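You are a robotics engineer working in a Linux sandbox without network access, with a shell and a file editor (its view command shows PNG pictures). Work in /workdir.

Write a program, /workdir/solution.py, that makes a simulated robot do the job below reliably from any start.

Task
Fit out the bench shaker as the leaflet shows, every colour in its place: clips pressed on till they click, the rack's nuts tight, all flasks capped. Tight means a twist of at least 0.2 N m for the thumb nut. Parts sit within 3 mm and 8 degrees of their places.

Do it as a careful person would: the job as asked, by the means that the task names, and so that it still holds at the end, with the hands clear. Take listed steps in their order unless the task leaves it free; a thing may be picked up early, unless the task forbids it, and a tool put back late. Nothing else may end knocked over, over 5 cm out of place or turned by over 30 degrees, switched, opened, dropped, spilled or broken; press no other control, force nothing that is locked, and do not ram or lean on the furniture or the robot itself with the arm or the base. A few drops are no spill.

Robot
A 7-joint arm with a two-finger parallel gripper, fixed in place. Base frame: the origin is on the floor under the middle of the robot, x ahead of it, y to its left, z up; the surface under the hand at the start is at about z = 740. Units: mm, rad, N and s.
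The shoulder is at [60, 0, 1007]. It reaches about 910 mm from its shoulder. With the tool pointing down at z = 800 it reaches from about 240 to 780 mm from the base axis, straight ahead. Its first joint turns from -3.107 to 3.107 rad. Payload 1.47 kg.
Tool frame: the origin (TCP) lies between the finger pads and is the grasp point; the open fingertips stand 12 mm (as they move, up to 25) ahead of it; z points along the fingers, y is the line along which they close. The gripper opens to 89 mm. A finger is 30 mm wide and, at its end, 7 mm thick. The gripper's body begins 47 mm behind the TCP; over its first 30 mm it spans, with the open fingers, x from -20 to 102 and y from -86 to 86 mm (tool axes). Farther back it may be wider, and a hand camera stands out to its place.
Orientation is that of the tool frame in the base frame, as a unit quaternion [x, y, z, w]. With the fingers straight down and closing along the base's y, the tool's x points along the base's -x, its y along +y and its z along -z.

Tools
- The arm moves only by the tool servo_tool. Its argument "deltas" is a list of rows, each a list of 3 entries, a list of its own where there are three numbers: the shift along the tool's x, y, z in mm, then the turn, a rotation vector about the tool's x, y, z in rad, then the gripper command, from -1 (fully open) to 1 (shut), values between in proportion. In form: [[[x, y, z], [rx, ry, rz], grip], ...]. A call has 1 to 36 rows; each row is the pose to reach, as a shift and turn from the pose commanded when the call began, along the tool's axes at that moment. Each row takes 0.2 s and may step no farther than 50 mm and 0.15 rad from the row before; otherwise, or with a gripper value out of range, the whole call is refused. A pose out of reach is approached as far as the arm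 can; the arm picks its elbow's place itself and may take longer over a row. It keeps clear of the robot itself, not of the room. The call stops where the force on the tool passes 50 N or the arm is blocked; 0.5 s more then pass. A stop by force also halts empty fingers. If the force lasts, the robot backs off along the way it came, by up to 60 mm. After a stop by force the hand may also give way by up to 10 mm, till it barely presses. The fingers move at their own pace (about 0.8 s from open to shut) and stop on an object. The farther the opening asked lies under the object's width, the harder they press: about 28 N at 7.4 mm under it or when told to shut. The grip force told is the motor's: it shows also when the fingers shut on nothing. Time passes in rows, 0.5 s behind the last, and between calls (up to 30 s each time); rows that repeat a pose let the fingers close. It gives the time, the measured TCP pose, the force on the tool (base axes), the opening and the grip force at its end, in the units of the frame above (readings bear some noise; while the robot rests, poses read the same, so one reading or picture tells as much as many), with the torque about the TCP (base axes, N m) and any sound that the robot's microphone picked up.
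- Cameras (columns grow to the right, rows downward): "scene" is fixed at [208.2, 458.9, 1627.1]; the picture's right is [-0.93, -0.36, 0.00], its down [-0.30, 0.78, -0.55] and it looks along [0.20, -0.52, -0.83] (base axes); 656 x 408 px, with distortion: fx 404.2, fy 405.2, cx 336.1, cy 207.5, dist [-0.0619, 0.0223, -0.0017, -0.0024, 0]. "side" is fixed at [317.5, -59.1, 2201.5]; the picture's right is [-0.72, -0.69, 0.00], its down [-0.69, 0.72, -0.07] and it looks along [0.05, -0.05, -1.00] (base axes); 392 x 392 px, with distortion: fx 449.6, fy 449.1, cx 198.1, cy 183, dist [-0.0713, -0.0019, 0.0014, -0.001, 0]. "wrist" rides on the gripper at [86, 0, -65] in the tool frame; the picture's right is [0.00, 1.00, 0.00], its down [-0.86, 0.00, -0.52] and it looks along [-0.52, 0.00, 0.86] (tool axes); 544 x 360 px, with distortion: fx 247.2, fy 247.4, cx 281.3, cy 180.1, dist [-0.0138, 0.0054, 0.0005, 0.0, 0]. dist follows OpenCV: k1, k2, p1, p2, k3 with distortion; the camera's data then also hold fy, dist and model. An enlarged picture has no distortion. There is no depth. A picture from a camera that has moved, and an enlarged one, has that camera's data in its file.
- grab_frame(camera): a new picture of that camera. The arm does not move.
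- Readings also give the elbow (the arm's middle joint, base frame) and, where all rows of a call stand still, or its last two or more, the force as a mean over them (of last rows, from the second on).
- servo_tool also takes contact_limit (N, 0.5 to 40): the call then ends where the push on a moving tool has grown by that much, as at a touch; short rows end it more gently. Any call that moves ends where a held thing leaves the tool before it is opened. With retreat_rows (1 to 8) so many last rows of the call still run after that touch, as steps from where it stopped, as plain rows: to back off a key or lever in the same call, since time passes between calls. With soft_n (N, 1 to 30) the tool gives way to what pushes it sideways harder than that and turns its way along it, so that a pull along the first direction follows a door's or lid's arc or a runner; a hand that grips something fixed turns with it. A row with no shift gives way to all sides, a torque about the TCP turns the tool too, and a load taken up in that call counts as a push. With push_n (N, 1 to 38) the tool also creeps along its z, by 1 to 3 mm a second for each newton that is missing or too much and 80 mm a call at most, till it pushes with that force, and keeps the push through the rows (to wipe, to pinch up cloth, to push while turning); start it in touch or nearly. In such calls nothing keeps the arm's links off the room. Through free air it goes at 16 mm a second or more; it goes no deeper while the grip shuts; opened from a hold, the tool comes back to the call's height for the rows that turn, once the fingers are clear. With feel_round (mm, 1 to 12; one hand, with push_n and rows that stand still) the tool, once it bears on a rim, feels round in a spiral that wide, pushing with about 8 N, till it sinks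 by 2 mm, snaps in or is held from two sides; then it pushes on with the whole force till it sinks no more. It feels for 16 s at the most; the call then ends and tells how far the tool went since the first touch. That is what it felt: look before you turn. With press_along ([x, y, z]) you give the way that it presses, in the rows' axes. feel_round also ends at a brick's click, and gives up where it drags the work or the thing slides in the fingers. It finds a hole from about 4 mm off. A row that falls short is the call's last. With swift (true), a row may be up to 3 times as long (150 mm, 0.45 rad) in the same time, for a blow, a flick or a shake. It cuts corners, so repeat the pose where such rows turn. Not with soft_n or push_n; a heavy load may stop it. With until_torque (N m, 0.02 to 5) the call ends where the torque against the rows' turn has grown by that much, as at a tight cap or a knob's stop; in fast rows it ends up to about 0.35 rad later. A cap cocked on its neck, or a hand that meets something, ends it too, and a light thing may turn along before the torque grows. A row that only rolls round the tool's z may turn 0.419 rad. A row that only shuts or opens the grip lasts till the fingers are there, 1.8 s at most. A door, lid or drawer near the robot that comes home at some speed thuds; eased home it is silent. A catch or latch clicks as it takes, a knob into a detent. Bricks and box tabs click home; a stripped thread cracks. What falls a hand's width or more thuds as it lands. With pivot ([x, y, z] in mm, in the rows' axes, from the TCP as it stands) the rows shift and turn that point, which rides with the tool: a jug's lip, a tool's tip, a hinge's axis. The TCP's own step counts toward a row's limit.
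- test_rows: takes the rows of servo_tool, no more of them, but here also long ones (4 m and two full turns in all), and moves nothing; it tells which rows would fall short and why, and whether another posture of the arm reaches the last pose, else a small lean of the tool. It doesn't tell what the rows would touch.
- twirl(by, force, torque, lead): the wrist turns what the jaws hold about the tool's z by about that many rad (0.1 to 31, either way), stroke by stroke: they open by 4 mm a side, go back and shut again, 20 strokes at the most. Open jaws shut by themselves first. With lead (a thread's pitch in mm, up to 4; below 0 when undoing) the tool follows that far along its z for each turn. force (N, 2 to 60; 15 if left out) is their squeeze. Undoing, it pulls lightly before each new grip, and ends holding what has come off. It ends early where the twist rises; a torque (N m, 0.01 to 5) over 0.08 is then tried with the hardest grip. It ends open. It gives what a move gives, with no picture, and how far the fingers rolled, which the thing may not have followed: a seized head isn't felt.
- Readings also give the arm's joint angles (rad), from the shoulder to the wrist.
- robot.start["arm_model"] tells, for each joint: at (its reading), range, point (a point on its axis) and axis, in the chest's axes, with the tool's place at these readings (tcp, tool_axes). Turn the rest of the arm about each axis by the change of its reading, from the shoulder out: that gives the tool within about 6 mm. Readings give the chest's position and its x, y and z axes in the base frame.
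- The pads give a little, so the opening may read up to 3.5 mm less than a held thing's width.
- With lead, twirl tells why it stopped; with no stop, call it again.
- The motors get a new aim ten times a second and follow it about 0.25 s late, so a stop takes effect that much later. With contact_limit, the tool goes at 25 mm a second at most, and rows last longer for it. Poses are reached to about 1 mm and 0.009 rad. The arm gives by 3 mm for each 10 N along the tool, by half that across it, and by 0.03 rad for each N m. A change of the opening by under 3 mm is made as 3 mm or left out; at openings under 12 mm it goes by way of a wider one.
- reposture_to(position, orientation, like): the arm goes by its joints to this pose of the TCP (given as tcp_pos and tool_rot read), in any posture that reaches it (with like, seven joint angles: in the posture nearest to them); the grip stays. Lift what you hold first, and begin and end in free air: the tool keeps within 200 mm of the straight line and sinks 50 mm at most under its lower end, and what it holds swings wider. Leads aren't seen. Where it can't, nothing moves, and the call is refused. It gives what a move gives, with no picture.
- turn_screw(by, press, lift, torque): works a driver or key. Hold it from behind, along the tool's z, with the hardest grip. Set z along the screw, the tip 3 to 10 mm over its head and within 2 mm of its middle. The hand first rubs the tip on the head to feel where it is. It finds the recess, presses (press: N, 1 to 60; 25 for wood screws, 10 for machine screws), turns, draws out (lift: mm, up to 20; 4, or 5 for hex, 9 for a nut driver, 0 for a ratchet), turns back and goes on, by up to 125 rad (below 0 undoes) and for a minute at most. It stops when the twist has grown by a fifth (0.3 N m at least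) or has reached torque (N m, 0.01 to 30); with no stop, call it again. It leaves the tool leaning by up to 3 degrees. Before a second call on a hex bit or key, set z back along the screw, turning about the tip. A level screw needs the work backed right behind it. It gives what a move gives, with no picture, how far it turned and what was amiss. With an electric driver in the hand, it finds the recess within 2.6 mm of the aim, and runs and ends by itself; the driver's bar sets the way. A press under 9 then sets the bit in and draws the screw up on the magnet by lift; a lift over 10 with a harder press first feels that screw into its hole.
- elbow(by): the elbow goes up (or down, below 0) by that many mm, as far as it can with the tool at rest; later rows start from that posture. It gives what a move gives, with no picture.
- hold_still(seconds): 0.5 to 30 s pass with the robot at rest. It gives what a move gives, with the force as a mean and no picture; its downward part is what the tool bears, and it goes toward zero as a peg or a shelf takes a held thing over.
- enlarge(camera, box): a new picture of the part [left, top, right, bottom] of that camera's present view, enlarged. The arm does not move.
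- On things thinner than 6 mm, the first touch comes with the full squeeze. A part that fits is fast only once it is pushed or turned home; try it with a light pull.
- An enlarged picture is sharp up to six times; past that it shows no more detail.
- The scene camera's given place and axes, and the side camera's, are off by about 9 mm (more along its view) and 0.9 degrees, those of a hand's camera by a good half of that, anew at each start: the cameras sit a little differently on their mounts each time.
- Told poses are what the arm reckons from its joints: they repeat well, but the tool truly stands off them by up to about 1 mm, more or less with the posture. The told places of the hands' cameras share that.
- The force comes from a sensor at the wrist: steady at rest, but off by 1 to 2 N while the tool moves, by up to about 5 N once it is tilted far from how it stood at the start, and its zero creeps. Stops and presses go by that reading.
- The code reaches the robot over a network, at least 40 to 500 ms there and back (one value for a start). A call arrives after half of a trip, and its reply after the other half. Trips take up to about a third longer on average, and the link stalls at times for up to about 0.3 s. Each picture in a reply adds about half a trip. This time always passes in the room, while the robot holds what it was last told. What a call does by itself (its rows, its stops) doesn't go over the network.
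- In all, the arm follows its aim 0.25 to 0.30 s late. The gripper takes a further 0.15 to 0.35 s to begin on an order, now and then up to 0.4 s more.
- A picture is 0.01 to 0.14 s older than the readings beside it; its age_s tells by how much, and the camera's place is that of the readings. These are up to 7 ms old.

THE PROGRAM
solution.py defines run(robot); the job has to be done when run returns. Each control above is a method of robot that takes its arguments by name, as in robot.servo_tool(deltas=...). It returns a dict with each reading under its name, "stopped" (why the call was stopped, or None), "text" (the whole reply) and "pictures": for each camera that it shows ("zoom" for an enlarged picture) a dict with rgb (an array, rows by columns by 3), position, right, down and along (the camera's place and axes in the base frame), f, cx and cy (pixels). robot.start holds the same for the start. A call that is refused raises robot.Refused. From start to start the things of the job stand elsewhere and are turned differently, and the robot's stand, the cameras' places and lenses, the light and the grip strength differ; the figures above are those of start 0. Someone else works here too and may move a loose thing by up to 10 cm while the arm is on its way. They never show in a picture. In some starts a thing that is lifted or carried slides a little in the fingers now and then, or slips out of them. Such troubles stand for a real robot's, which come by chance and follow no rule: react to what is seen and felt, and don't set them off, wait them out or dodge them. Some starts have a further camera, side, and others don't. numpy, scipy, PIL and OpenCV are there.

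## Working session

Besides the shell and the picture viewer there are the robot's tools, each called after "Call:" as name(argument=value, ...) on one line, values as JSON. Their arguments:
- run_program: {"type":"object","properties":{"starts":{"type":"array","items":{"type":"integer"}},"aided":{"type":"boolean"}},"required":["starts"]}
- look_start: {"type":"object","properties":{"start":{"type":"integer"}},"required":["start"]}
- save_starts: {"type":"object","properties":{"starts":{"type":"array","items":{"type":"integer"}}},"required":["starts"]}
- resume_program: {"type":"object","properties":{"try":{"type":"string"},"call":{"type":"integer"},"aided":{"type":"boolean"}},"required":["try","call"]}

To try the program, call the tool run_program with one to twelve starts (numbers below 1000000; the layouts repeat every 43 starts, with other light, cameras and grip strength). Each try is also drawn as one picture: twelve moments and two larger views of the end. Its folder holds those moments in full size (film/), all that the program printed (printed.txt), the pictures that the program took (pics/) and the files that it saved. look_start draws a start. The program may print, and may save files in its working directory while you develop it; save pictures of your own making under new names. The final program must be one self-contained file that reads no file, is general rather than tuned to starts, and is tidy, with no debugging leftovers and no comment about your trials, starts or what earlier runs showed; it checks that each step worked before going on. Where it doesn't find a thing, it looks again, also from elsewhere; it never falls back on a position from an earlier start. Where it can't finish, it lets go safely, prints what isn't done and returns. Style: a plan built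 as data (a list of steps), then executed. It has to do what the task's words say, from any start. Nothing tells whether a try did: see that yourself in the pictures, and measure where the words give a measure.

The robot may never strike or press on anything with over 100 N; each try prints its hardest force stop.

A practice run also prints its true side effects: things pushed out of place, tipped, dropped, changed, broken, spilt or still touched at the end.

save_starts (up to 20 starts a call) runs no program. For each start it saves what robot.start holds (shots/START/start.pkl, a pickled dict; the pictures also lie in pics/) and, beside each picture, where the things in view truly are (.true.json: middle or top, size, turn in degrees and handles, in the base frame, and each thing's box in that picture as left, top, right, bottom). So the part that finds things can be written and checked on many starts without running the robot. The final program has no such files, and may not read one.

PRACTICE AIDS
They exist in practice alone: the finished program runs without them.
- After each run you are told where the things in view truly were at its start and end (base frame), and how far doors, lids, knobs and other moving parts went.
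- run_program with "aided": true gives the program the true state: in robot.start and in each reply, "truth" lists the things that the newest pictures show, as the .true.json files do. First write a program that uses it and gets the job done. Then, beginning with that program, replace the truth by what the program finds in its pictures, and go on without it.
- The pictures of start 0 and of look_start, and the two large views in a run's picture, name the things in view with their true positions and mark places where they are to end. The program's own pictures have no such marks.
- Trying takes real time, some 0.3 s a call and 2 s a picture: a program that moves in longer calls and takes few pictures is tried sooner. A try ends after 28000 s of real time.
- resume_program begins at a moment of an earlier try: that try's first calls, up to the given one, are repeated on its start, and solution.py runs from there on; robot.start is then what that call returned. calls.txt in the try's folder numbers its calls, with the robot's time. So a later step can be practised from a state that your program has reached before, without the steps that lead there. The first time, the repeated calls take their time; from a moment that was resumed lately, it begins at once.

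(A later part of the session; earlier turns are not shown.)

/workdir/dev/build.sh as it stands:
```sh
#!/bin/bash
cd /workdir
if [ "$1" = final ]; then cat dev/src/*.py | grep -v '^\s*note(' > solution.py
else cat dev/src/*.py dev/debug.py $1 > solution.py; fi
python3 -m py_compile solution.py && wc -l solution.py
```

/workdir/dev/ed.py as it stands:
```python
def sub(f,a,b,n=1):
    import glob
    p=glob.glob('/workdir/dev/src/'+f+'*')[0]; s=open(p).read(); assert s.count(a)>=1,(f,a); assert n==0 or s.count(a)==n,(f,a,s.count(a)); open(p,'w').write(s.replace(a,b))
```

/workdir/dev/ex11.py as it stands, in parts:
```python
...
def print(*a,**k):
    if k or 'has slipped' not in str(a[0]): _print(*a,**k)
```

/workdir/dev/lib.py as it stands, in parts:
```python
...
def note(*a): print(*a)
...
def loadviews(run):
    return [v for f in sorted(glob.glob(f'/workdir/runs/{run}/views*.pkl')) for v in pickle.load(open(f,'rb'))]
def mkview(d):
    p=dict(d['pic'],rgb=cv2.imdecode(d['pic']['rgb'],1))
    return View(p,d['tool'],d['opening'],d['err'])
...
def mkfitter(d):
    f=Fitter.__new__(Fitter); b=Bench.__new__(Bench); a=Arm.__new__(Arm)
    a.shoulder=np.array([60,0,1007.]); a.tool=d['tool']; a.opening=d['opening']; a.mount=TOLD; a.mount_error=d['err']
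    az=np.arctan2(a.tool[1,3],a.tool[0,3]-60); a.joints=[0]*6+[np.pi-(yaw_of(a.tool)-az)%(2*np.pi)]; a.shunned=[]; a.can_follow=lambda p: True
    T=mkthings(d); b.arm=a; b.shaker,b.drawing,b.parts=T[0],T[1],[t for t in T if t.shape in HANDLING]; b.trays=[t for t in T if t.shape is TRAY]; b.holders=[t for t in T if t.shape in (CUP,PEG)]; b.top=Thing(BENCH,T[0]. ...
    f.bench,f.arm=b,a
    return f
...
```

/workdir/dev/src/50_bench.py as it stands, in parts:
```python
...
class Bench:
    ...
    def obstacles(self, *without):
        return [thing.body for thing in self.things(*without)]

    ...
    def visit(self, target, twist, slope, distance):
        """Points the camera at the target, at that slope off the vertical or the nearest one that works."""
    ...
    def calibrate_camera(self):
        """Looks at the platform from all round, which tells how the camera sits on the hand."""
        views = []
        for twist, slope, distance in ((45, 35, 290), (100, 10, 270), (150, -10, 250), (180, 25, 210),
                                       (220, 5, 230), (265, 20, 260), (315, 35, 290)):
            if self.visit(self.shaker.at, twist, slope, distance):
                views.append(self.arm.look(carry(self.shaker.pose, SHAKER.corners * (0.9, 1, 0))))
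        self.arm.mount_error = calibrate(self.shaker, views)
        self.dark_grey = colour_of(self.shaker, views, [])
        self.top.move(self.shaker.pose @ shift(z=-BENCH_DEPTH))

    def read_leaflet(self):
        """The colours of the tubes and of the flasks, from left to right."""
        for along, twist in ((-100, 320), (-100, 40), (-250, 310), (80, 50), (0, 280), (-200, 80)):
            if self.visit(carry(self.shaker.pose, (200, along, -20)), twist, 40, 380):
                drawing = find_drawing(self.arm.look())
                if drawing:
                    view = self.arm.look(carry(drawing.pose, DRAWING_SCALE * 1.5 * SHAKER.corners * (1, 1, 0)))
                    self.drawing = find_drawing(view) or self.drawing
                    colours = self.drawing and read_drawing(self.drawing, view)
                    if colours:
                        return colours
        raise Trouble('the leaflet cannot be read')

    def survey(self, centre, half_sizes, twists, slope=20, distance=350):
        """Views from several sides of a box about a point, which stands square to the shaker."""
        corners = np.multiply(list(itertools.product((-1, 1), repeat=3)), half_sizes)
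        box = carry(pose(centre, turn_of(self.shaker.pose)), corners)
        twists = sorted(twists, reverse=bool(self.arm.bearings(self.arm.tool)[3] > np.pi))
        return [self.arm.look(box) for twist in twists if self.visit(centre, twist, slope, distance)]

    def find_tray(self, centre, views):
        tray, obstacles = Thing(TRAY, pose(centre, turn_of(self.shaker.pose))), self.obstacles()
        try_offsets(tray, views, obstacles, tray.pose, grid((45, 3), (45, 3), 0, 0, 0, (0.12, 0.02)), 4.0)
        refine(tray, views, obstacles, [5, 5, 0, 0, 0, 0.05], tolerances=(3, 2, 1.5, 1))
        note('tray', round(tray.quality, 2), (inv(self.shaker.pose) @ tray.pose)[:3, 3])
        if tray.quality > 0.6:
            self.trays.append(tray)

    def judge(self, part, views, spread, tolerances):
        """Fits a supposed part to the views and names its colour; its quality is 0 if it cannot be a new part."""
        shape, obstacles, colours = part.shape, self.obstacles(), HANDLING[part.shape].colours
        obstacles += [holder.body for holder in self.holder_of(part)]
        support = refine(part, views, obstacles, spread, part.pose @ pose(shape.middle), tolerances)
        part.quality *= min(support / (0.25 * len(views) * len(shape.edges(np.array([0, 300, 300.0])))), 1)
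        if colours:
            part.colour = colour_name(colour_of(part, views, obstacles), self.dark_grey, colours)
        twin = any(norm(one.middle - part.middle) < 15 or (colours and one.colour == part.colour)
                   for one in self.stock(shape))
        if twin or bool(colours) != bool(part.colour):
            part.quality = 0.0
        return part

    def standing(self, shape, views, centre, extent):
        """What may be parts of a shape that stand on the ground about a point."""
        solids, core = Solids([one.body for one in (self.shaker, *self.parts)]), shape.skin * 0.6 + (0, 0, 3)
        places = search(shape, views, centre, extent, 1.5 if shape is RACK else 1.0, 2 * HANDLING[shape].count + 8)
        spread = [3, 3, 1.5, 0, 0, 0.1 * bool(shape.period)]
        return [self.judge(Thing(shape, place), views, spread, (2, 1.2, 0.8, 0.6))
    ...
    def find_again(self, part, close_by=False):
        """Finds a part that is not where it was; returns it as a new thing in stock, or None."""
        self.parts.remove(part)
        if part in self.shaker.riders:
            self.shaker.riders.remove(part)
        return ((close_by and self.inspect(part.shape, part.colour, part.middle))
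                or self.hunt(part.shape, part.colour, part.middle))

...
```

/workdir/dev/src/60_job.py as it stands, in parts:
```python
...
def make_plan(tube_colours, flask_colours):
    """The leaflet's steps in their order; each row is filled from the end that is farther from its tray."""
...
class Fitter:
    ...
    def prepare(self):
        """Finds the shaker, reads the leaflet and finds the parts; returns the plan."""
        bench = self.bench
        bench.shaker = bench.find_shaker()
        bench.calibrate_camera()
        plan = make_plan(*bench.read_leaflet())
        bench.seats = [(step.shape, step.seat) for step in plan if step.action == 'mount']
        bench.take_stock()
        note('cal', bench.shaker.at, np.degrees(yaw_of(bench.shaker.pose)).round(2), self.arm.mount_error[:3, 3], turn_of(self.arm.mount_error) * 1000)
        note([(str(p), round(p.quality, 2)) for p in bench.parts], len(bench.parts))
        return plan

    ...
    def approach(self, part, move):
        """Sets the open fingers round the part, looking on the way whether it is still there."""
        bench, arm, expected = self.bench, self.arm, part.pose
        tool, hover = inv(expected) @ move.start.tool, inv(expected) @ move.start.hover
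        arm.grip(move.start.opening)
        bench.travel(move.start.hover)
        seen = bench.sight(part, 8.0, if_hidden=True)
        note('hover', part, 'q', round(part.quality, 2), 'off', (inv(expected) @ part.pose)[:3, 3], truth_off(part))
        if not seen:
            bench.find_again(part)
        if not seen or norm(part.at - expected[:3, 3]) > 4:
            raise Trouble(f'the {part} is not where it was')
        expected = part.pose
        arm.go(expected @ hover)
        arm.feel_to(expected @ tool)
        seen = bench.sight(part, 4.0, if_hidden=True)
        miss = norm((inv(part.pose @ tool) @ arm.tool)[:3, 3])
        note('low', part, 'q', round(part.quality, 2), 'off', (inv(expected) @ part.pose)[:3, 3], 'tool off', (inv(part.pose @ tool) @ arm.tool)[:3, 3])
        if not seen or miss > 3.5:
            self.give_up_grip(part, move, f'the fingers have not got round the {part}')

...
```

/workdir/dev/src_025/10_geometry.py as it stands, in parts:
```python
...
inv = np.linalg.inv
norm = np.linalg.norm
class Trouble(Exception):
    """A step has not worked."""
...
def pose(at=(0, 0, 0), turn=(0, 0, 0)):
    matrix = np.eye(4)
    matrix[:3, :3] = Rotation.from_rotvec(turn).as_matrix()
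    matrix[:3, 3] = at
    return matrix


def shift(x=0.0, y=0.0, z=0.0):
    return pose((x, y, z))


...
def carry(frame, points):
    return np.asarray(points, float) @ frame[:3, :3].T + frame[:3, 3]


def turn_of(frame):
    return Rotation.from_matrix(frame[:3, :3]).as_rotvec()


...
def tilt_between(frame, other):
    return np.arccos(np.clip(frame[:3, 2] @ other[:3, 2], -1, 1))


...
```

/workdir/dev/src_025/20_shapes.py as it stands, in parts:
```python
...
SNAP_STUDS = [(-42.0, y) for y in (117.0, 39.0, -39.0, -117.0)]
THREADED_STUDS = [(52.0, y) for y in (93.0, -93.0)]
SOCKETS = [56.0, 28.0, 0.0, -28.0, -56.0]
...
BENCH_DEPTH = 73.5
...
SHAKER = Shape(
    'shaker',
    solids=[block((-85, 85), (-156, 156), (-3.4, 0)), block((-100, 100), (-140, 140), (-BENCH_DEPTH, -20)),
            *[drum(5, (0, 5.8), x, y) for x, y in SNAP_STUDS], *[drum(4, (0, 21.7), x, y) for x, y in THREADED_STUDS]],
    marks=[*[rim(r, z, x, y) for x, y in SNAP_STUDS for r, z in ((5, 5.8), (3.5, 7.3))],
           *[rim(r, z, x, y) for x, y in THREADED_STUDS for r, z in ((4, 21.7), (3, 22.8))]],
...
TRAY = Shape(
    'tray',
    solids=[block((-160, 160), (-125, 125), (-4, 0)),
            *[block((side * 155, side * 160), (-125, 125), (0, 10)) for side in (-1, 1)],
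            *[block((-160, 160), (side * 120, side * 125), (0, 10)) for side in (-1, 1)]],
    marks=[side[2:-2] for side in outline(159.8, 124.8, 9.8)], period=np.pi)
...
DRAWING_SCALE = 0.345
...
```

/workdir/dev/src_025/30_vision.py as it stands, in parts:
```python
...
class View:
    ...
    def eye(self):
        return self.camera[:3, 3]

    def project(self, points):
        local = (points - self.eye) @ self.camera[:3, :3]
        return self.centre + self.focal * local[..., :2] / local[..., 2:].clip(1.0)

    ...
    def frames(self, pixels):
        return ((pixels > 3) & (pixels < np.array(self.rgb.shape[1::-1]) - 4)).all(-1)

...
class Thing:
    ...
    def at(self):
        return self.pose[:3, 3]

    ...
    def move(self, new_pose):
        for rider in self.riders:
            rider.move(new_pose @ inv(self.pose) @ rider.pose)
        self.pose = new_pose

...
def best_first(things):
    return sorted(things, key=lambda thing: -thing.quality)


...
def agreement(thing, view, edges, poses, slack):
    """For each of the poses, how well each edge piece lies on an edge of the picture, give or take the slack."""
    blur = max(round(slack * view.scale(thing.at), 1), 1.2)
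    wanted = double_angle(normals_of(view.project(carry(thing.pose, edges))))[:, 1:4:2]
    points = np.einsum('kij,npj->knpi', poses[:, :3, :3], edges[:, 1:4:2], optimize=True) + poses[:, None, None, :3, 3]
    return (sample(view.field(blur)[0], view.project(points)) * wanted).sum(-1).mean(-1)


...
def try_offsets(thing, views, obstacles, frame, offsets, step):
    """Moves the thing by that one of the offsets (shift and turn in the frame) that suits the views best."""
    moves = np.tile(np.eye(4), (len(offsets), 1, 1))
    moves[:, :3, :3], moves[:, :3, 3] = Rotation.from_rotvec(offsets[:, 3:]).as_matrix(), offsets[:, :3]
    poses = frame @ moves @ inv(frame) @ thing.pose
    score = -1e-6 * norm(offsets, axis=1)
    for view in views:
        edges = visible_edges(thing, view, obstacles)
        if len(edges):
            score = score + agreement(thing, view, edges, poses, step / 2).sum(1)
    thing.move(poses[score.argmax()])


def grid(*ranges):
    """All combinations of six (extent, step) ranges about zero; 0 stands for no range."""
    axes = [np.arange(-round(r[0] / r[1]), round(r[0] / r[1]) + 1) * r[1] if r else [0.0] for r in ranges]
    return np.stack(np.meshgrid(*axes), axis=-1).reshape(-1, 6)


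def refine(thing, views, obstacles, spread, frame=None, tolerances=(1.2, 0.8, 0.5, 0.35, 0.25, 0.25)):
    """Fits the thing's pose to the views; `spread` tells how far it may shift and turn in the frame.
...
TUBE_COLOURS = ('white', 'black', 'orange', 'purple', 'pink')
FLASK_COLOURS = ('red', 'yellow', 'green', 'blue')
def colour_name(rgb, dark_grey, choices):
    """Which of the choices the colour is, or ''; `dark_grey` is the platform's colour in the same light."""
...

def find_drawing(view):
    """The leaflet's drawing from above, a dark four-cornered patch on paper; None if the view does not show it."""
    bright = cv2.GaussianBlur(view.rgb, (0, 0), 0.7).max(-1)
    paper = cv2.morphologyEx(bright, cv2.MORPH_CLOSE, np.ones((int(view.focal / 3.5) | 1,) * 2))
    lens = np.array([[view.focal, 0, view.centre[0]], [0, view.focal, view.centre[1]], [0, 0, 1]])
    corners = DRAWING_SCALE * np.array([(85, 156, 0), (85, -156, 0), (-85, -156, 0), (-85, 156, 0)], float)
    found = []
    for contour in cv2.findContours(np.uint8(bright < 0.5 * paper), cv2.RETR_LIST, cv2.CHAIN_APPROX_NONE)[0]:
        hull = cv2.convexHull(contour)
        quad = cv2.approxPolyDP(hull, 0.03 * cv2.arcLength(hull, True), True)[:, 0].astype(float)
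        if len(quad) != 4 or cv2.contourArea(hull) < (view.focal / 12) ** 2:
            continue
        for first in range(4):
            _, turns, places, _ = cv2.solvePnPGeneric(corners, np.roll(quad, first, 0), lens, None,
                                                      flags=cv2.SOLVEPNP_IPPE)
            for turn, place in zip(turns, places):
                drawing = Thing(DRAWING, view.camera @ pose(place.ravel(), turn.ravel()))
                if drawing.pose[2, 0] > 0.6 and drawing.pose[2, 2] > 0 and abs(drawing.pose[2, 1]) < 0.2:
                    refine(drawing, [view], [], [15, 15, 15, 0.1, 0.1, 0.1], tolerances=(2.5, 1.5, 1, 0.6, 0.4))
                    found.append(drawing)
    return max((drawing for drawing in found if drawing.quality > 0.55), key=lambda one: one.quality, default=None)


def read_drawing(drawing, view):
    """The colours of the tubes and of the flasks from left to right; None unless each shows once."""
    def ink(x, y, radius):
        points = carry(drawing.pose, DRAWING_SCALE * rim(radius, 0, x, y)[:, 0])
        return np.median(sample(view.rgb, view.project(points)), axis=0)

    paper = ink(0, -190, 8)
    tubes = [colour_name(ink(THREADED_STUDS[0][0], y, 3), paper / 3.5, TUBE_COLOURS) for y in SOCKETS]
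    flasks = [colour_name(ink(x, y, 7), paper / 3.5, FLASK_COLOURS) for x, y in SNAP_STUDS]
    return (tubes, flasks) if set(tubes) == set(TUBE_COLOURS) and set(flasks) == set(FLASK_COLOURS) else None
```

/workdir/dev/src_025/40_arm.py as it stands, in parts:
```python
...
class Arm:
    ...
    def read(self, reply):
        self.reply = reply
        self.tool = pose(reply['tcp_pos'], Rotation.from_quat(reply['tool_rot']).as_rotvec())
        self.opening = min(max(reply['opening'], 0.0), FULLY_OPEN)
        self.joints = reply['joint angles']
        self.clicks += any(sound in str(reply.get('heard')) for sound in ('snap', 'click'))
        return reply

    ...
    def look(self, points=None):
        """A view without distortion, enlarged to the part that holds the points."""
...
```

View /tmp/a.png

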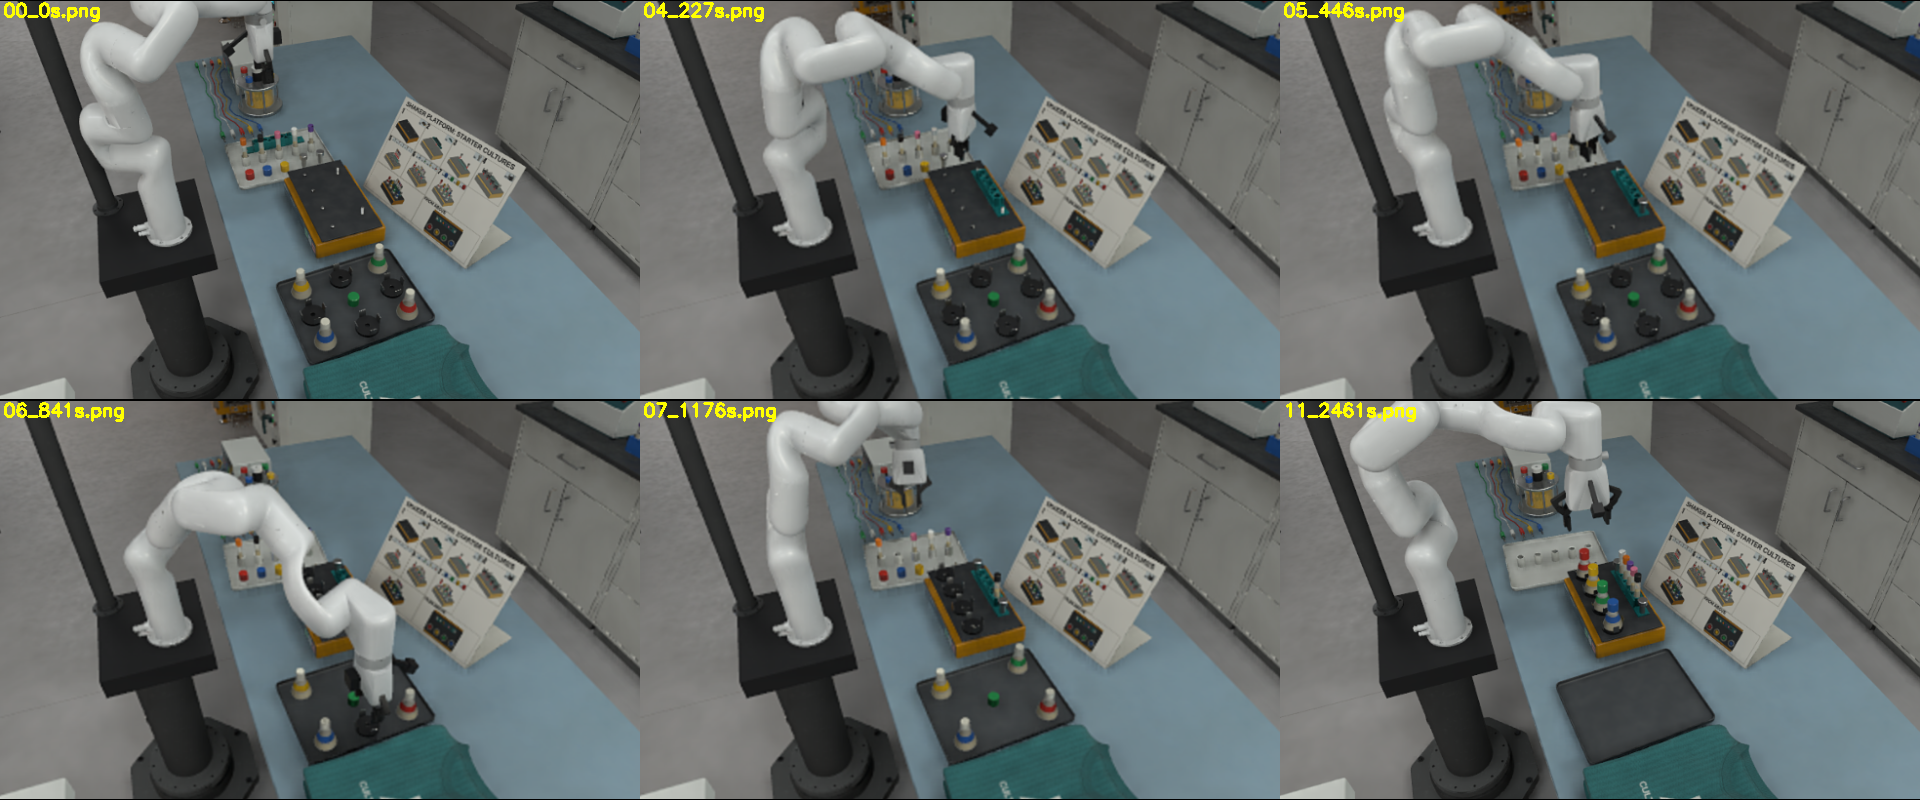

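```bash
cd /workdir && python3 - <<'EOF'
exec(open('dev/ed.py').read())
s=open('dev/src/50_bench.py').read()
a=s.index('    def read_leaflet(self):'); b=s.index('    def survey(self')
s=s[:a]+'''    def views_behind(self):
        """Yields views of the bench behind the shaker, and closer ones of what looks like the leaflet's drawing."""
        aims = ((-100, 320), (-100, 40), (30, 280), (-200, 80), (-230, 310), (60, 50))
        for (back, slope), (along, twist) in itertools.product(((200, 40), (130, 20), (280, 30)), aims):
            if self.visit(carry(self.shaker.pose, (back, along, -20)), twist, slope, 380):
                view = self.arm.look()
                if drawing := find_drawing(view):
                    yield self.arm.look(carry(drawing.pose, DRAWING_SCALE * 1.5 * SHAKER.corners * (1, 1, 0)))
                    yield from self.survey(drawing.at, (50, 80, 40), (45, 315), 35, 330)
                    yield view

    def read_leaflet(self, views):
        """The colours of the tubes and of the flasks, from left to right; looks on if the views do not show them."""
        for view in itertools.chain(views, self.views_behind()):
            drawing = find_drawing(view)
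            if colours := drawing and read_drawing(drawing, view):
                note('leaflet', view.index, round(drawing.quality, 2), (inv(self.shaker.pose) @ drawing.pose)[:3, 2:].T.round(2).tolist())
                self.drawing = drawing
                return colours
        raise Trouble('the leaflet cannot be read')

'''+s[b:]
open('dev/src/50_bench.py','w').write(s)
sub('50','''which tells how the camera sits on the hand."""''','''which tells how the camera sits on the hand; returns the views."""''')
sub('50','''        self.top.move(self.shaker.pose @ shift(z=-BENCH_DEPTH))
''','''        self.top.move(self.shaker.pose @ shift(z=-BENCH_DEPTH))
        return views
''')
sub('60','''        bench.calibrate_camera()
        plan = make_plan(*bench.read_leaflet())
''','''        views = bench.calibrate_camera()
        plan = make_plan(*bench.read_leaflet(views))
''')
sub('30','''                if drawing.pose[2, 0] > 0.6 and drawing.pose[2, 2] > 0 and abs(drawing.pose[2, 1]) < 0.2:
''','''                stands_up = drawing.pose[2, 0] > 0.6 and drawing.pose[2, 2] > 0 and abs(drawing.pose[2, 1]) < 0.2
                if stands_up and drawing.at[2] < view.eye[2] - 100:
''')
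EOF
cat > /tmp/q.py <<'EOF'
exec(open('/workdir/dev/lib.py').read())
GOOD=(['white','orange','purple','pink','black'],list(FLASK_COLOURS))
for f in sorted(glob.glob('/workdir/runs/02[0-3]*/views00.pkl'))[int(sys.argv[1])::2]:
    V=pickle.load(open(f,'rb')); T={n:p for n,c,p,*_ in V[-1]['things']}; out=[]
    for i,d in enumerate(V):
        if 'leaflet' in d['by'] or 'calib' in d['by']:
            v=mkview(dict(d,err=V[-1]['err'])); r=find_drawing(v)
            inside=v.frames(v.project(carry(T['leaflet'],DRAWING_SCALE*SHAKER.corners*(.85,1,0)))).all()
            if r: c=read_drawing(r,v); out.append(f"{i}:q{r.quality*100:.0f},d{norm(r.at-T['leaflet'][:3,3]):.0f},a{np.degrees(tilt_between(r.pose,T['leaflet'])):.0f}{'' if c==GOOD else ' NONE' if c is None else ' WRONG'}")
            elif inside: out.append(f'{i}:miss')
    print(f.split('/')[-2][9:],*out)
EOF
(python3 /tmp/q.py 0 > /tmp/o1 & python3 /tmp/q.py 1 > /tmp/o2; wait); cat /tmp/o1 /tmp/o2
```

```text
45 8:q67,d1,a2 NONE 9:q91,d0,a0
51 3:q87,d6,a4 9:q89,d1,a0 10:q73,d2,a0 NONE 11:q91,d0,a0
57 10:q60,d3,a2 NONE 11:q88,d0,a0
60 1:q90,d1,a1 8:q68,d2,a1 NONE 9:q91,d0,a0
63 1:q90,d2,a0 7:q90,d1,a1 8:q76,d1,a1 NONE 9:q92,d0,a0
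65 8:q63,d2,a0 NONE 9:q91,d0,a0
67 1:q84,d3,a0 7:q88,d3,a2 9:q61,d49,a6 NONE 10:q87,d0,a0
113 1:q86,d3,a2 8:q67,d1,a1 9:q90,d0,a0
115 1:q86,d4,a1 7:q88,d3,a2 9:q69,d22,a4 10:q89,d0,a0
118 6:q75,d27,a5 NONE 8:q61,d1,a0 9:q92,d0,a0
121 1:q73,d6,a17 NONE 8:q66,d2,a0 NONE 9:q91,d0,a0
123 3:miss 9:q65,d12,a5 NONE 10:q60,d1,a1 NONE 11:q87,d0,a0
125 1:q83,d15,a6 2:q80,d11,a4 7:q75,d8,a10 9:miss 11:q64,d2,a0 12:q67,d0,a0
47 8:miss 9:q86,d1,a1 10:q93,d0,a0
55 8:q57,d35,a4 NONE 9:q88,d0,a0
59 10:q64,d2,a0 NONE 11:q91,d0,a0
62 3:q90,d2,a1 10:q65,d1,a0 NONE 11:q92,d0,a0
64 1:q88,d2,a3 7:q87,d4,a1 8:q56,d13,a4 NONE 9:q92,d0,a0
66 8:q66,d2,a1 NONE 9:q92,d0,a0
111 1:q89,d2,a2 7:q70,d37,a12 NONE 8:q75,d2,a0 NONE 9:q92,d0,a0
114 1:q88,d3,a5 7:q90,d1,a3 8:q72,d1,a2 9:q69,d0,a0
117 1:q71,d8,a10 NONE 7:q88,d5,a1 8:q70,d2,a0 NONE 9:q92,d0,a0
119 10:miss 11:q84,d1,a2 12:q93,d0,a0
122 5:q69,d415,a130 NONE 8:q66,d1,a0 NONE 9:q92,d0,a0
124 8:q65,d2,a1 9:q90,d0,a0<string>:732: RuntimeWarning: divide by zero encountered in divide
<string>:732: RuntimeWarning: divide by zero encountered in divide
```

```bash
cd /workdir && python3 - <<'EOF'
exec(open('dev/ed.py').read())
s=open('dev/src/50_bench.py').read()
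a=s.index('    def read_leaflet(self'); b=s.index('    def survey(self')
s=s[:a]+'''    def read_leaflet(self, views):
        """The colours of the tubes and of the flasks from left to right; looks on till two views agree."""
        readings = {}
        for view in itertools.chain(views, self.views_behind()):
            drawing = find_drawing(view)
            if colours := drawing and read_drawing(drawing, view):
                self.drawing = best_first([drawing, self.drawing or drawing])[0]
                if colours in readings:
                    fit_drawing(self.drawing, [readings[colours], view])
                    note('leaflet', readings[colours].index, view.index, round(self.drawing.quality, 2), (inv(self.shaker.pose) @ self.drawing.pose)[:3, 2:].T.round(2).tolist())
                    return colours
                readings[colours] = view
        raise Trouble('the leaflet cannot be read')

'''+s[b:]
a=s.index('    def find_tray(self'); b=s.index('    def judge(self')
s=s[:a]+'''    def find_tray(self, centre, views):
        tray = Thing(TRAY, pose(centre, turn_of(self.shaker.pose)))
        fit_tray(tray, views, self.obstacles(), 45)
        note('tray', round(tray.quality, 2), (inv(self.shaker.pose) @ tray.pose)[:3, 3])
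        if tray.quality > 0.6:
            self.trays.append(tray)

    def follow_tray(self, part):
        """Looks whether the tray under a part has been shifted; if so, what stands in it goes along."""
        for tray in self.trays:
            inside = [one for one in (*self.parts, *self.holders)
                      if (abs(carry(inv(tray.pose), one.middle)) < (160, 125, 70)).all()]
            if part in inside:
                views = self.survey(tray.at + (0, 0, 25), (170, 135, 25), (70, 180, 290), 20, 330)
                steady, *fits = (Thing(TRAY, tray.pose, riders=[Thing(one.shape, one.pose) for one in inside
                                                                if one in self.parts]) for _ in range(3))
                for fit, reach in zip((steady, *fits), (0, 30, 105)):
                    fit_tray(fit, views, self.obstacles(tray, *inside), reach)
                best = best_first(fits)[0]
                note('tray again', [round(fit.quality, 2) for fit in (steady, *fits)], (inv(tray.pose) @ steady.pose)[:3, 3], (inv(tray.pose) @ best.pose)[:3, 3])
                best = best if best.quality > steady.quality + 0.1 else steady
                if best.quality > 0.5 and norm(carry(inv(tray.pose) @ best.pose, TRAY.corners) - TRAY.corners, axis=1).max() > 3:
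                    Thing(TRAY, tray.pose, riders=[tray, *inside]).move(best.pose)
                    return True
        return False

'''+s[b:]
open('dev/src/50_bench.py','w').write(s)
sub('50','''                if best.quality > 0.5 and norm(carry(inv(tray.pose) @ best.pose, TRAY.corners) - TRAY.corners, axis=1).max() > 3:
''','''                if best.quality > 0.5 and abs(carry(best.pose - tray.pose, TRAY.corners)).max() > 3:
''')
sub('30','''def find_drawing(view):
''','''def fit_tray(tray, views, obstacles, reach):
    """Fits a tray to the views, searching that far round its pose."""
    if reach:
        shifts = (reach, reach / 15)
        try_offsets(tray, views, obstacles, tray.pose, grid(shifts, shifts, 0, 0, 0, (0.12, 0.02)), reach / 15 + 1)
    refine(tray, views, obstacles, [5, 5, 0, 0, 0, 0.05], tolerances=(3, 2, 1.5, 1))


def fit_drawing(drawing, views):
    refine(drawing, views, [], [15, 15, 15, 0.1, 0.1, 0.1], tolerances=(2.5, 1.5, 1, 0.6, 0.4))


def find_drawing(view):
''')
sub('30','''                    refine(drawing, [view], [], [15, 15, 15, 0.1, 0.1, 0.1], tolerances=(2.5, 1.5, 1, 0.6, 0.4))
''','''                    fit_drawing(drawing, [view])
''')
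sub('30','''    tubes = [colour_name(ink(THREADED_STUDS[0][0], y, 3), paper / 3.5, TUBE_COLOURS) for y in SOCKETS]
    flasks = [colour_name(ink(x, y, 7), paper / 3.5, FLASK_COLOURS) for x, y in SNAP_STUDS]
''','''    tubes = tuple(colour_name(ink(THREADED_STUDS[0][0], y, 3), paper / 3.5, TUBE_COLOURS) for y in SOCKETS)
    flasks = tuple(colour_name(ink(x, y, 7), paper / 3.5, FLASK_COLOURS) for x, y in SNAP_STUDS)
''')
sub('30',"    paper = ink(0, -190, 8)\n","    paper = np.max([ink(0, y, 8) for y in (-190, 190)], axis=0).clip(1)\n")
sub('60','''        if not seen:
            bench.find_again(part)
        if not seen or norm(part.at - expected[:3, 3]) > 4:
            raise Trouble(f'the {part} is not where it was')
''','''        if not seen or norm(part.at - expected[:3, 3]) > 4:
            part.move(expected)
            if not bench.follow_tray(part):
                bench.find_again(part, close_by=seen)
            raise Trouble(f'the {part} is not where it was')
''')
EOF
cat > /tmp/q.py <<'EOF'
exec(open('/workdir/dev/lib.py').read())
def note(*a): print('  ',*a,end='')
for run in ['021_start63','021_start67','022_start115','023_start125','021_start64','022_start114']:
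    V=loadviews(run); first=next(i for i,v in enumerate(V) if v['by'].startswith('sight')); f=mkfitter(V[first]); b=f.bench; old=b.drawing; b.drawing=None
    vs=[]
    for i,d in enumerate(V[:first]):
        v=mkview(dict(d,err=V[first]['err'])); v.index=i; vs.append((d['by'],v))
    b.views_behind=lambda: [v for by,v in vs if 'leaflet' in by]
    print(run,end=''); b.read_leaflet([v for by,v in vs if 'calib' in by]); print()
    sv=[v for by,v in vs if by.startswith('survey')][:6]
    for side,off in ((0,(0,0,0)),(1,(0,0,0)),(1,(5,0,0)),(0,(12,-4,.02)),(1,(-70,40,-.05))):
        f=mkfitter(V[first]); b=f.bench; tray=b.trays[side]; true=tray.pose
        inside=[o for o in (*b.parts,*b.holders) if (abs(carry(inv(tray.pose),o.middle))<(160,125,70)).all()]
        Thing(TRAY,tray.pose,riders=[tray,*inside]).move(true@pose((*off[:2],0),(0,0,off[2])))
        b.survey=lambda *a: sv[3*side:3*side+3]; t=time.time(); print(side,off,end=''); r=b.follow_tray(inside[0]); print(r,'err',norm(tray.at-true[:3,3]).round(1),round(time.time()-t),'s')
    if run=='021_start67': break
import resource; print(resource.getrusage(0).ru_maxrss/1e3,'MB')
EOF
timeout 560 python3 /tmp/q.py
```

```text
021_start63   leaflet 1 7 0.91 [[-0.87, 0.12, 0.48], [198.65, -62.13, -28.45]]
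0 (0, 0, 0)   tray again [0.82, 0.82, 0.82] [-0.092 -0.013 -0.   ] [-0.092 -0.013 -0.   ]False err 0.0 11 s
1 (0, 0, 0)   tray again [0.73, 0.73, 0.73] [-0.019 -0.027  0.   ] [-0.019 -0.027  0.   ]False err 0.0 13 s
1 (5, 0, 0)   tray again [0.5, 0.73, 0.73] [-2.466 -0.024  0.   ] [-5.028 -0.028  0.   ]True err 0.0 13 s
0 (12, -4, 0.02)   tray again [0.15, 0.82, 0.81] [-0.737  0.882 -0.   ] [-12.011   4.216  -0.   ]True err 0.1 10 s
1 (-70, 40, -0.05)   tray again [0.0, 0.14, 0.73] [ 0.234 -0.008 -0.   ] [ 71.78  -36.386   0.   ]True err 0.1 12 s
021_start67   leaflet 1 7 0.87 [[-0.84, 0.26, 0.48], [178.95, 50.67, -28.97]]
0 (0, 0, 0)   tray again [0.75, 0.75, 0.75] [-0.03  -0.043 -0.   ] [-0.03  -0.043 -0.   ]False err 0.0 11 s
1 (0, 0, 0)   tray again [0.69, 0.69, 0.69] [ 0.004 -0.048 -0.   ] [ 0.004 -0.048 -0.   ]False err 0.0 13 s
1 (5, 0, 0)   tray again [0.47, 0.69, 0.69] [-2.361  0.006  0.   ] [-4.988 -0.046 -0.   ]True err 0.0 13 s
0 (12, -4, 0.02)   tray again [0.12, 0.75, 0.75] [-0.599  0.793 -0.   ] [-11.948   4.19   -0.   ]True err 0.1 10 s
1 (-70, 40, -0.05)   tray again [-0.01, 0.14, 0.69] [0.151 0.075 0.   ] [ 71.797 -36.418  -0.   ]True err 0.1 12 s
2439.688 MB
```

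```bash
cd /workdir && python3 - <<'EOF'
exec(open('dev/ed.py').read())
sub('30','''            score = score + agreement(thing, view, edges, poses, step / 2).sum(1)
''','''            batches = np.array_split(poses, len(poses) * len(edges) // 100000 + 1)
            score = score + np.concatenate([agreement(thing, view, edges, some, step / 2).sum(1) for some in batches])
''')
sub('60','''            part.move(expected)
            if not bench.follow_tray(part):
                bench.find_again(part, close_by=seen)
''','''            sighted, went_with_tray = part.pose, bench.follow_tray(part)
            if seen:
                part.move(sighted)
            elif not went_with_tray:
                bench.find_again(part)
''')
EOF
sed -i "s/if run=='021_start67': break/break/" /tmp/q.py; python3 /tmp/q.py; dev/build.sh
```

```text
021_start63   leaflet 1 7 0.91 [[-0.87, 0.12, 0.48], [198.65, -62.13, -28.45]]
0 (0, 0, 0)   tray again [0.82, 0.82, 0.82] [-0.092 -0.013 -0.   ] [-0.092 -0.013 -0.   ]False err 0.0 9 s
1 (0, 0, 0)   tray again [0.73, 0.73, 0.73] [-0.019 -0.027  0.   ] [-0.019 -0.027  0.   ]False err 0.0 12 s
1 (5, 0, 0)   tray again [0.5, 0.73, 0.73] [-2.466 -0.024  0.   ] [-5.028 -0.028  0.   ]True err 0.0 12 s
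0 (12, -4, 0.02)   tray again [0.15, 0.82, 0.81] [-0.737  0.882 -0.   ] [-12.011   4.216  -0.   ]True err 0.1 9 s
1 (-70, 40, -0.05)   tray again [0.0, 0.14, 0.73] [ 0.234 -0.008 -0.   ] [ 71.78  -36.386   0.   ]True err 0.1 10 s
317.036 MB
2188 solution.py
```

Call:
run_program(starts=[254,248,231])

```text
start 254: the program ran to its end; ended at 1819 s after 584 calls; force stops 0; side effects: none; picture: runs/026_start254/film.png
truly, at the start (base frame, mm): shaker tube rack middle [214.0, 631.0, 760.0], turned 44.0 degrees; white culture tube middle [304.0, 618.0, 794.0], turned -46.0 degrees; orange culture tube middle [184.0, 501.0, 794.0], turned -46.0 degrees; purple culture tube middle [345.0, 657.0, 794.0], turned -46.0 degrees; pink culture tube middle [264.0, 579.0, 794.0], turned -46.0 degrees; black culture tube middle [224.0, 540.0, 794.0], turned -46.0 degrees; red taped flask middle [847.0, 150.0, 784.0], turned -45.0 degrees; red slip cap middle [231.0, 447.0, 756.0], turned -46.0 degrees; yellow taped flask middle [588.0, 112.0, 784.0], turned -45.0 degrees; yellow slip cap middle [313.0, 526.0, 756.0], turned -46.0 degrees; green taped flask middle [737.0, 260.0, 784.0], turned -45.0 degrees; green slip cap middle [718.0, 131.0, 756.0], turned -45.0 degrees; blue taped flask middle [699.0, 1.0, 784.0], turned -45.0 degrees; blue slip cap middle [272.0, 487.0, 756.0], turned -46.0 degrees; thumb nut middle [359.0, 571.0, 765.0], turned -46.0 degrees; thumb nut middle [399.0, 610.0, 765.0], turned -46.0 degrees
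truly, at the end (base frame, mm): shaker tube rack middle [575.0, 432.0, 830.0], turned -45.0 degrees; white culture tube middle [536.0, 472.0, 869.0], turned -76.0 degrees; orange culture tube middle [556.0, 452.0, 869.0], turned -76.0 degrees; purple culture tube middle [575.0, 432.0, 869.0], turned -137.0 degrees; pink culture tube middle [595.0, 412.0, 869.0], turned -167.0 degrees; black culture tube middle [615.0, 393.0, 869.0], turned 179.0 degrees; red taped flask middle [426.0, 450.0, 862.0], turned 2.0 degrees; red slip cap middle [426.0, 450.0, 893.0], turned -7.0 degrees; yellow taped flask middle [480.0, 394.0, 862.0], turned -14.0 degrees; yellow slip cap middle [481.0, 394.0, 893.0], turned -61.0 degrees; green taped flask middle [537.0, 339.0, 862.0], turned -30.0 degrees; green slip cap middle [537.0, 338.0, 893.0], turned -29.0 degrees; blue taped flask middle [591.0, 283.0, 862.0], turned -16.0 degrees; blue slip cap middle [591.0, 283.0, 893.0], turned -91.0 degrees; thumb nut middle [509.0, 498.0, 840.0], turned -76.0 degrees; thumb nut middle [640.0, 367.0, 840.0], turned -104.0 degrees
mount the red cap: the red cap has slipped
the shaker is fitted out

start 248: the program ran to its end; ended at 1669 s after 618 calls; force stops 0; side effects: none; picture: runs/026_start248/film.png
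truly, at the start (base frame, mm): shaker tube rack middle [446.0, 299.0, 760.0], turned 0.0 degrees; white culture tube middle [502.0, 227.0, 794.0], turned -90.0 degrees; orange culture tube middle [334.0, 227.0, 794.0], turned -90.0 degrees; purple culture tube middle [558.0, 227.0, 794.0], turned -90.0 degrees; pink culture tube middle [446.0, 227.0, 794.0], turned -90.0 degrees; black culture tube middle [390.0, 227.0, 794.0], turned -90.0 degrees; red taped flask middle [557.0, -486.0, 784.0], turned -88.0 degrees; red slip cap middle [330.0, 155.0, 756.0], turned -90.0 degrees; yellow taped flask middle [341.0, -339.0, 784.0], turned -88.0 degrees; yellow slip cap middle [444.0, 155.0, 756.0], turned -90.0 degrees; green taped flask middle [551.0, -330.0, 784.0], turned -88.0 degrees; green slip cap middle [449.0, -413.0, 756.0], turned -88.0 degrees; blue taped flask middle [348.0, -495.0, 784.0], turned -88.0 degrees; blue slip cap middle [387.0, 155.0, 756.0], turned -90.0 degrees; thumb nut middle [508.0, 155.0, 765.0], turned -90.0 degrees; thumb nut middle [564.0, 155.0, 765.0], turned -90.0 degrees
truly, at the end (base frame, mm): shaker tube rack middle [561.0, -99.0, 830.0], turned -90.0 degrees; white culture tube middle [562.0, -43.0, 869.0], turned -121.0 degrees; orange culture tube middle [562.0, -72.0, 869.0], turned -135.0 degrees; purple culture tube middle [562.0, -99.0, 869.0], turned -136.0 degrees; pink culture tube middle [562.0, -127.0, 869.0], turned -141.0 degrees; black culture tube middle [562.0, -155.0, 869.0], turned -136.0 degrees; red taped flask middle [469.0, 18.0, 862.0], turned -43.0 degrees; red slip cap middle [469.0, 18.0, 893.0], turned -134.0 degrees; yellow taped flask middle [469.0, -60.0, 862.0], turned -43.0 degrees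; yellow slip cap middle [468.0, -61.0, 893.0], turned -34.0 degrees; green taped flask middle [468.0, -138.0, 862.0], turned -73.0 degrees; green slip cap middle [469.0, -138.0, 893.0], turned -119.0 degrees; blue taped flask middle [468.0, -216.0, 862.0], turned -58.0 degrees; blue slip cap middle [468.0, -215.0, 893.0], turned -91.0 degrees; thumb nut middle [562.0, -7.0, 840.0], turned -114.0 degrees; thumb nut middle [562.0, -193.0, 840.0], turned -146.0 degrees
mount the yellow cap: the yellow cap has slipped
the shaker is fitted out

start 231: the program ran to its end; ended at 1523 s after 557 calls; force stops 0; side effects: none; picture: runs/026_start231/film.png
truly, at the start (base frame, mm): shaker tube rack middle [500.0, 287.0, 760.0], turned 0.0 degrees; white culture tube middle [556.0, 215.0, 794.0], turned -90.0 degrees; orange culture tube middle [388.0, 215.0, 794.0], turned -90.0 degrees; purple culture tube middle [612.0, 215.0, 794.0], turned -90.0 degrees; pink culture tube middle [500.0, 215.0, 794.0], turned -90.0 degrees; black culture tube middle [444.0, 215.0, 794.0], turned -90.0 degrees; red taped flask middle [605.0, -493.0, 784.0], turned -90.0 degrees; red slip cap middle [384.0, 143.0, 756.0], turned -90.0 degrees; yellow taped flask middle [395.0, -337.0, 784.0], turned -90.0 degrees; yellow slip cap middle [498.0, 143.0, 756.0], turned -90.0 degrees; green taped flask middle [605.0, -337.0, 784.0], turned -90.0 degrees; green slip cap middle [500.0, -415.0, 756.0], turned -90.0 degrees; blue taped flask middle [395.0, -493.0, 784.0], turned -90.0 degrees; blue slip cap middle [441.0, 143.0, 756.0], turned -90.0 degrees; thumb nut middle [562.0, 143.0, 765.0], turned -90.0 degrees; thumb nut middle [618.0, 143.0, 765.0],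 turned -90.0 degrees
truly, at the end (base frame, mm): shaker tube rack middle [612.0, -100.0, 830.0], turned -90.0 degrees; white culture tube middle [613.0, -44.0, 869.0], turned -120.0 degrees; orange culture tube middle [613.0, -72.0, 869.0], turned -135.0 degrees; purple culture tube middle [613.0, -100.0, 869.0], turned -135.0 degrees; pink culture tube middle [612.0, -128.0, 869.0], turned -150.0 degrees; black culture tube middle [612.0, -156.0, 869.0], turned -135.0 degrees; red taped flask middle [518.0, 17.0, 862.0], turned -45.0 degrees; red slip cap middle [519.0, 17.0, 893.0], turned -60.0 degrees; yellow taped flask middle [519.0, -61.0, 862.0], turned -60.0 degrees; yellow slip cap middle [519.0, -61.0, 893.0], turned -90.0 degrees; green taped flask middle [518.0, -139.0, 862.0], turned -76.0 degrees; green slip cap middle [518.0, -139.0, 893.0], turned -60.0 degrees; blue taped flask middle [517.0, -216.0, 862.0], turned -60.0 degrees; blue slip cap middle [518.0, -216.0, 893.0], turned -178.0 degrees; thumb nut middle [612.0, -7.0, 840.0], turned -114.0 degrees; thumb nut middle [612.0, -193.0, 840.0], turned -145.0 degrees
the shaker is fitted out
```

```bash
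cd /workdir && cat dev/build.sh && ls dev dev/src runs | head -100 && wc -l dev/src/*
```

```text
#!/bin/bash
cd /workdir
if [ "$1" = final ]; then cat dev/src/*.py | grep -v '^\s*note(' > solution.py
else cat dev/src/*.py dev/debug.py $1 > solution.py; fi
python3 -m py_compile solution.py && wc -l solution.py
dev:
base0.py
build.sh
debug.py
dims.py
drops.py
ed.py
ex1.py
ex10.py
ex11.py
ex12.py
ex2.py
ex3.py
ex4.py
ex5.py
ex6.py
ex7.py
ex8.py
ex9.py
fit0.py
g2.py
geo.py
lib.py
mkresume.py
old_shapes.py
part.sh
showshots.py
src
src_020
src_021
src_023
src_025
src_v1
t11.py
t12.py
t13.py
t14.py
t7.py
t8.py
t9.py

dev/src:
10_geometry.py
20_shapes.py
30_vision.py
40_arm.py
50_bench.py
55_moves.py
60_job.py
90_run.py

runs:
002_start1
005_start0
006_start0
007_start0
008_start0
009_start0
010_start10
010_start15
010_start26
010_start3
011_start26
011_start3
014_start10
014_start3
015_start0
016_start10
016_start18
016_start26
016_start3
017_start15
017_start30
017_start34
017_start42
017_start5
017_start6
018_start45
018_start47
018_start5
018_start50
018_start51
018_start52
018_start54
018_start55
018_start56
018_start57
018_start59
018_start60
019_start15
020_start45
020_start47
020_start51
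020_start52
020_start55
020_start57
020_start59
020_start60
021_start62
021_start63
   186 dev/src/10_geometry.py
   178 dev/src/20_shapes.py
   424 dev/src/30_vision.py
   177 dev/src/40_arm.py
   527 dev/src/50_bench.py
   279 dev/src/55_moves.py
   355 dev/src/60_job.py
    15 dev/src/90_run.py
  2141 total
```

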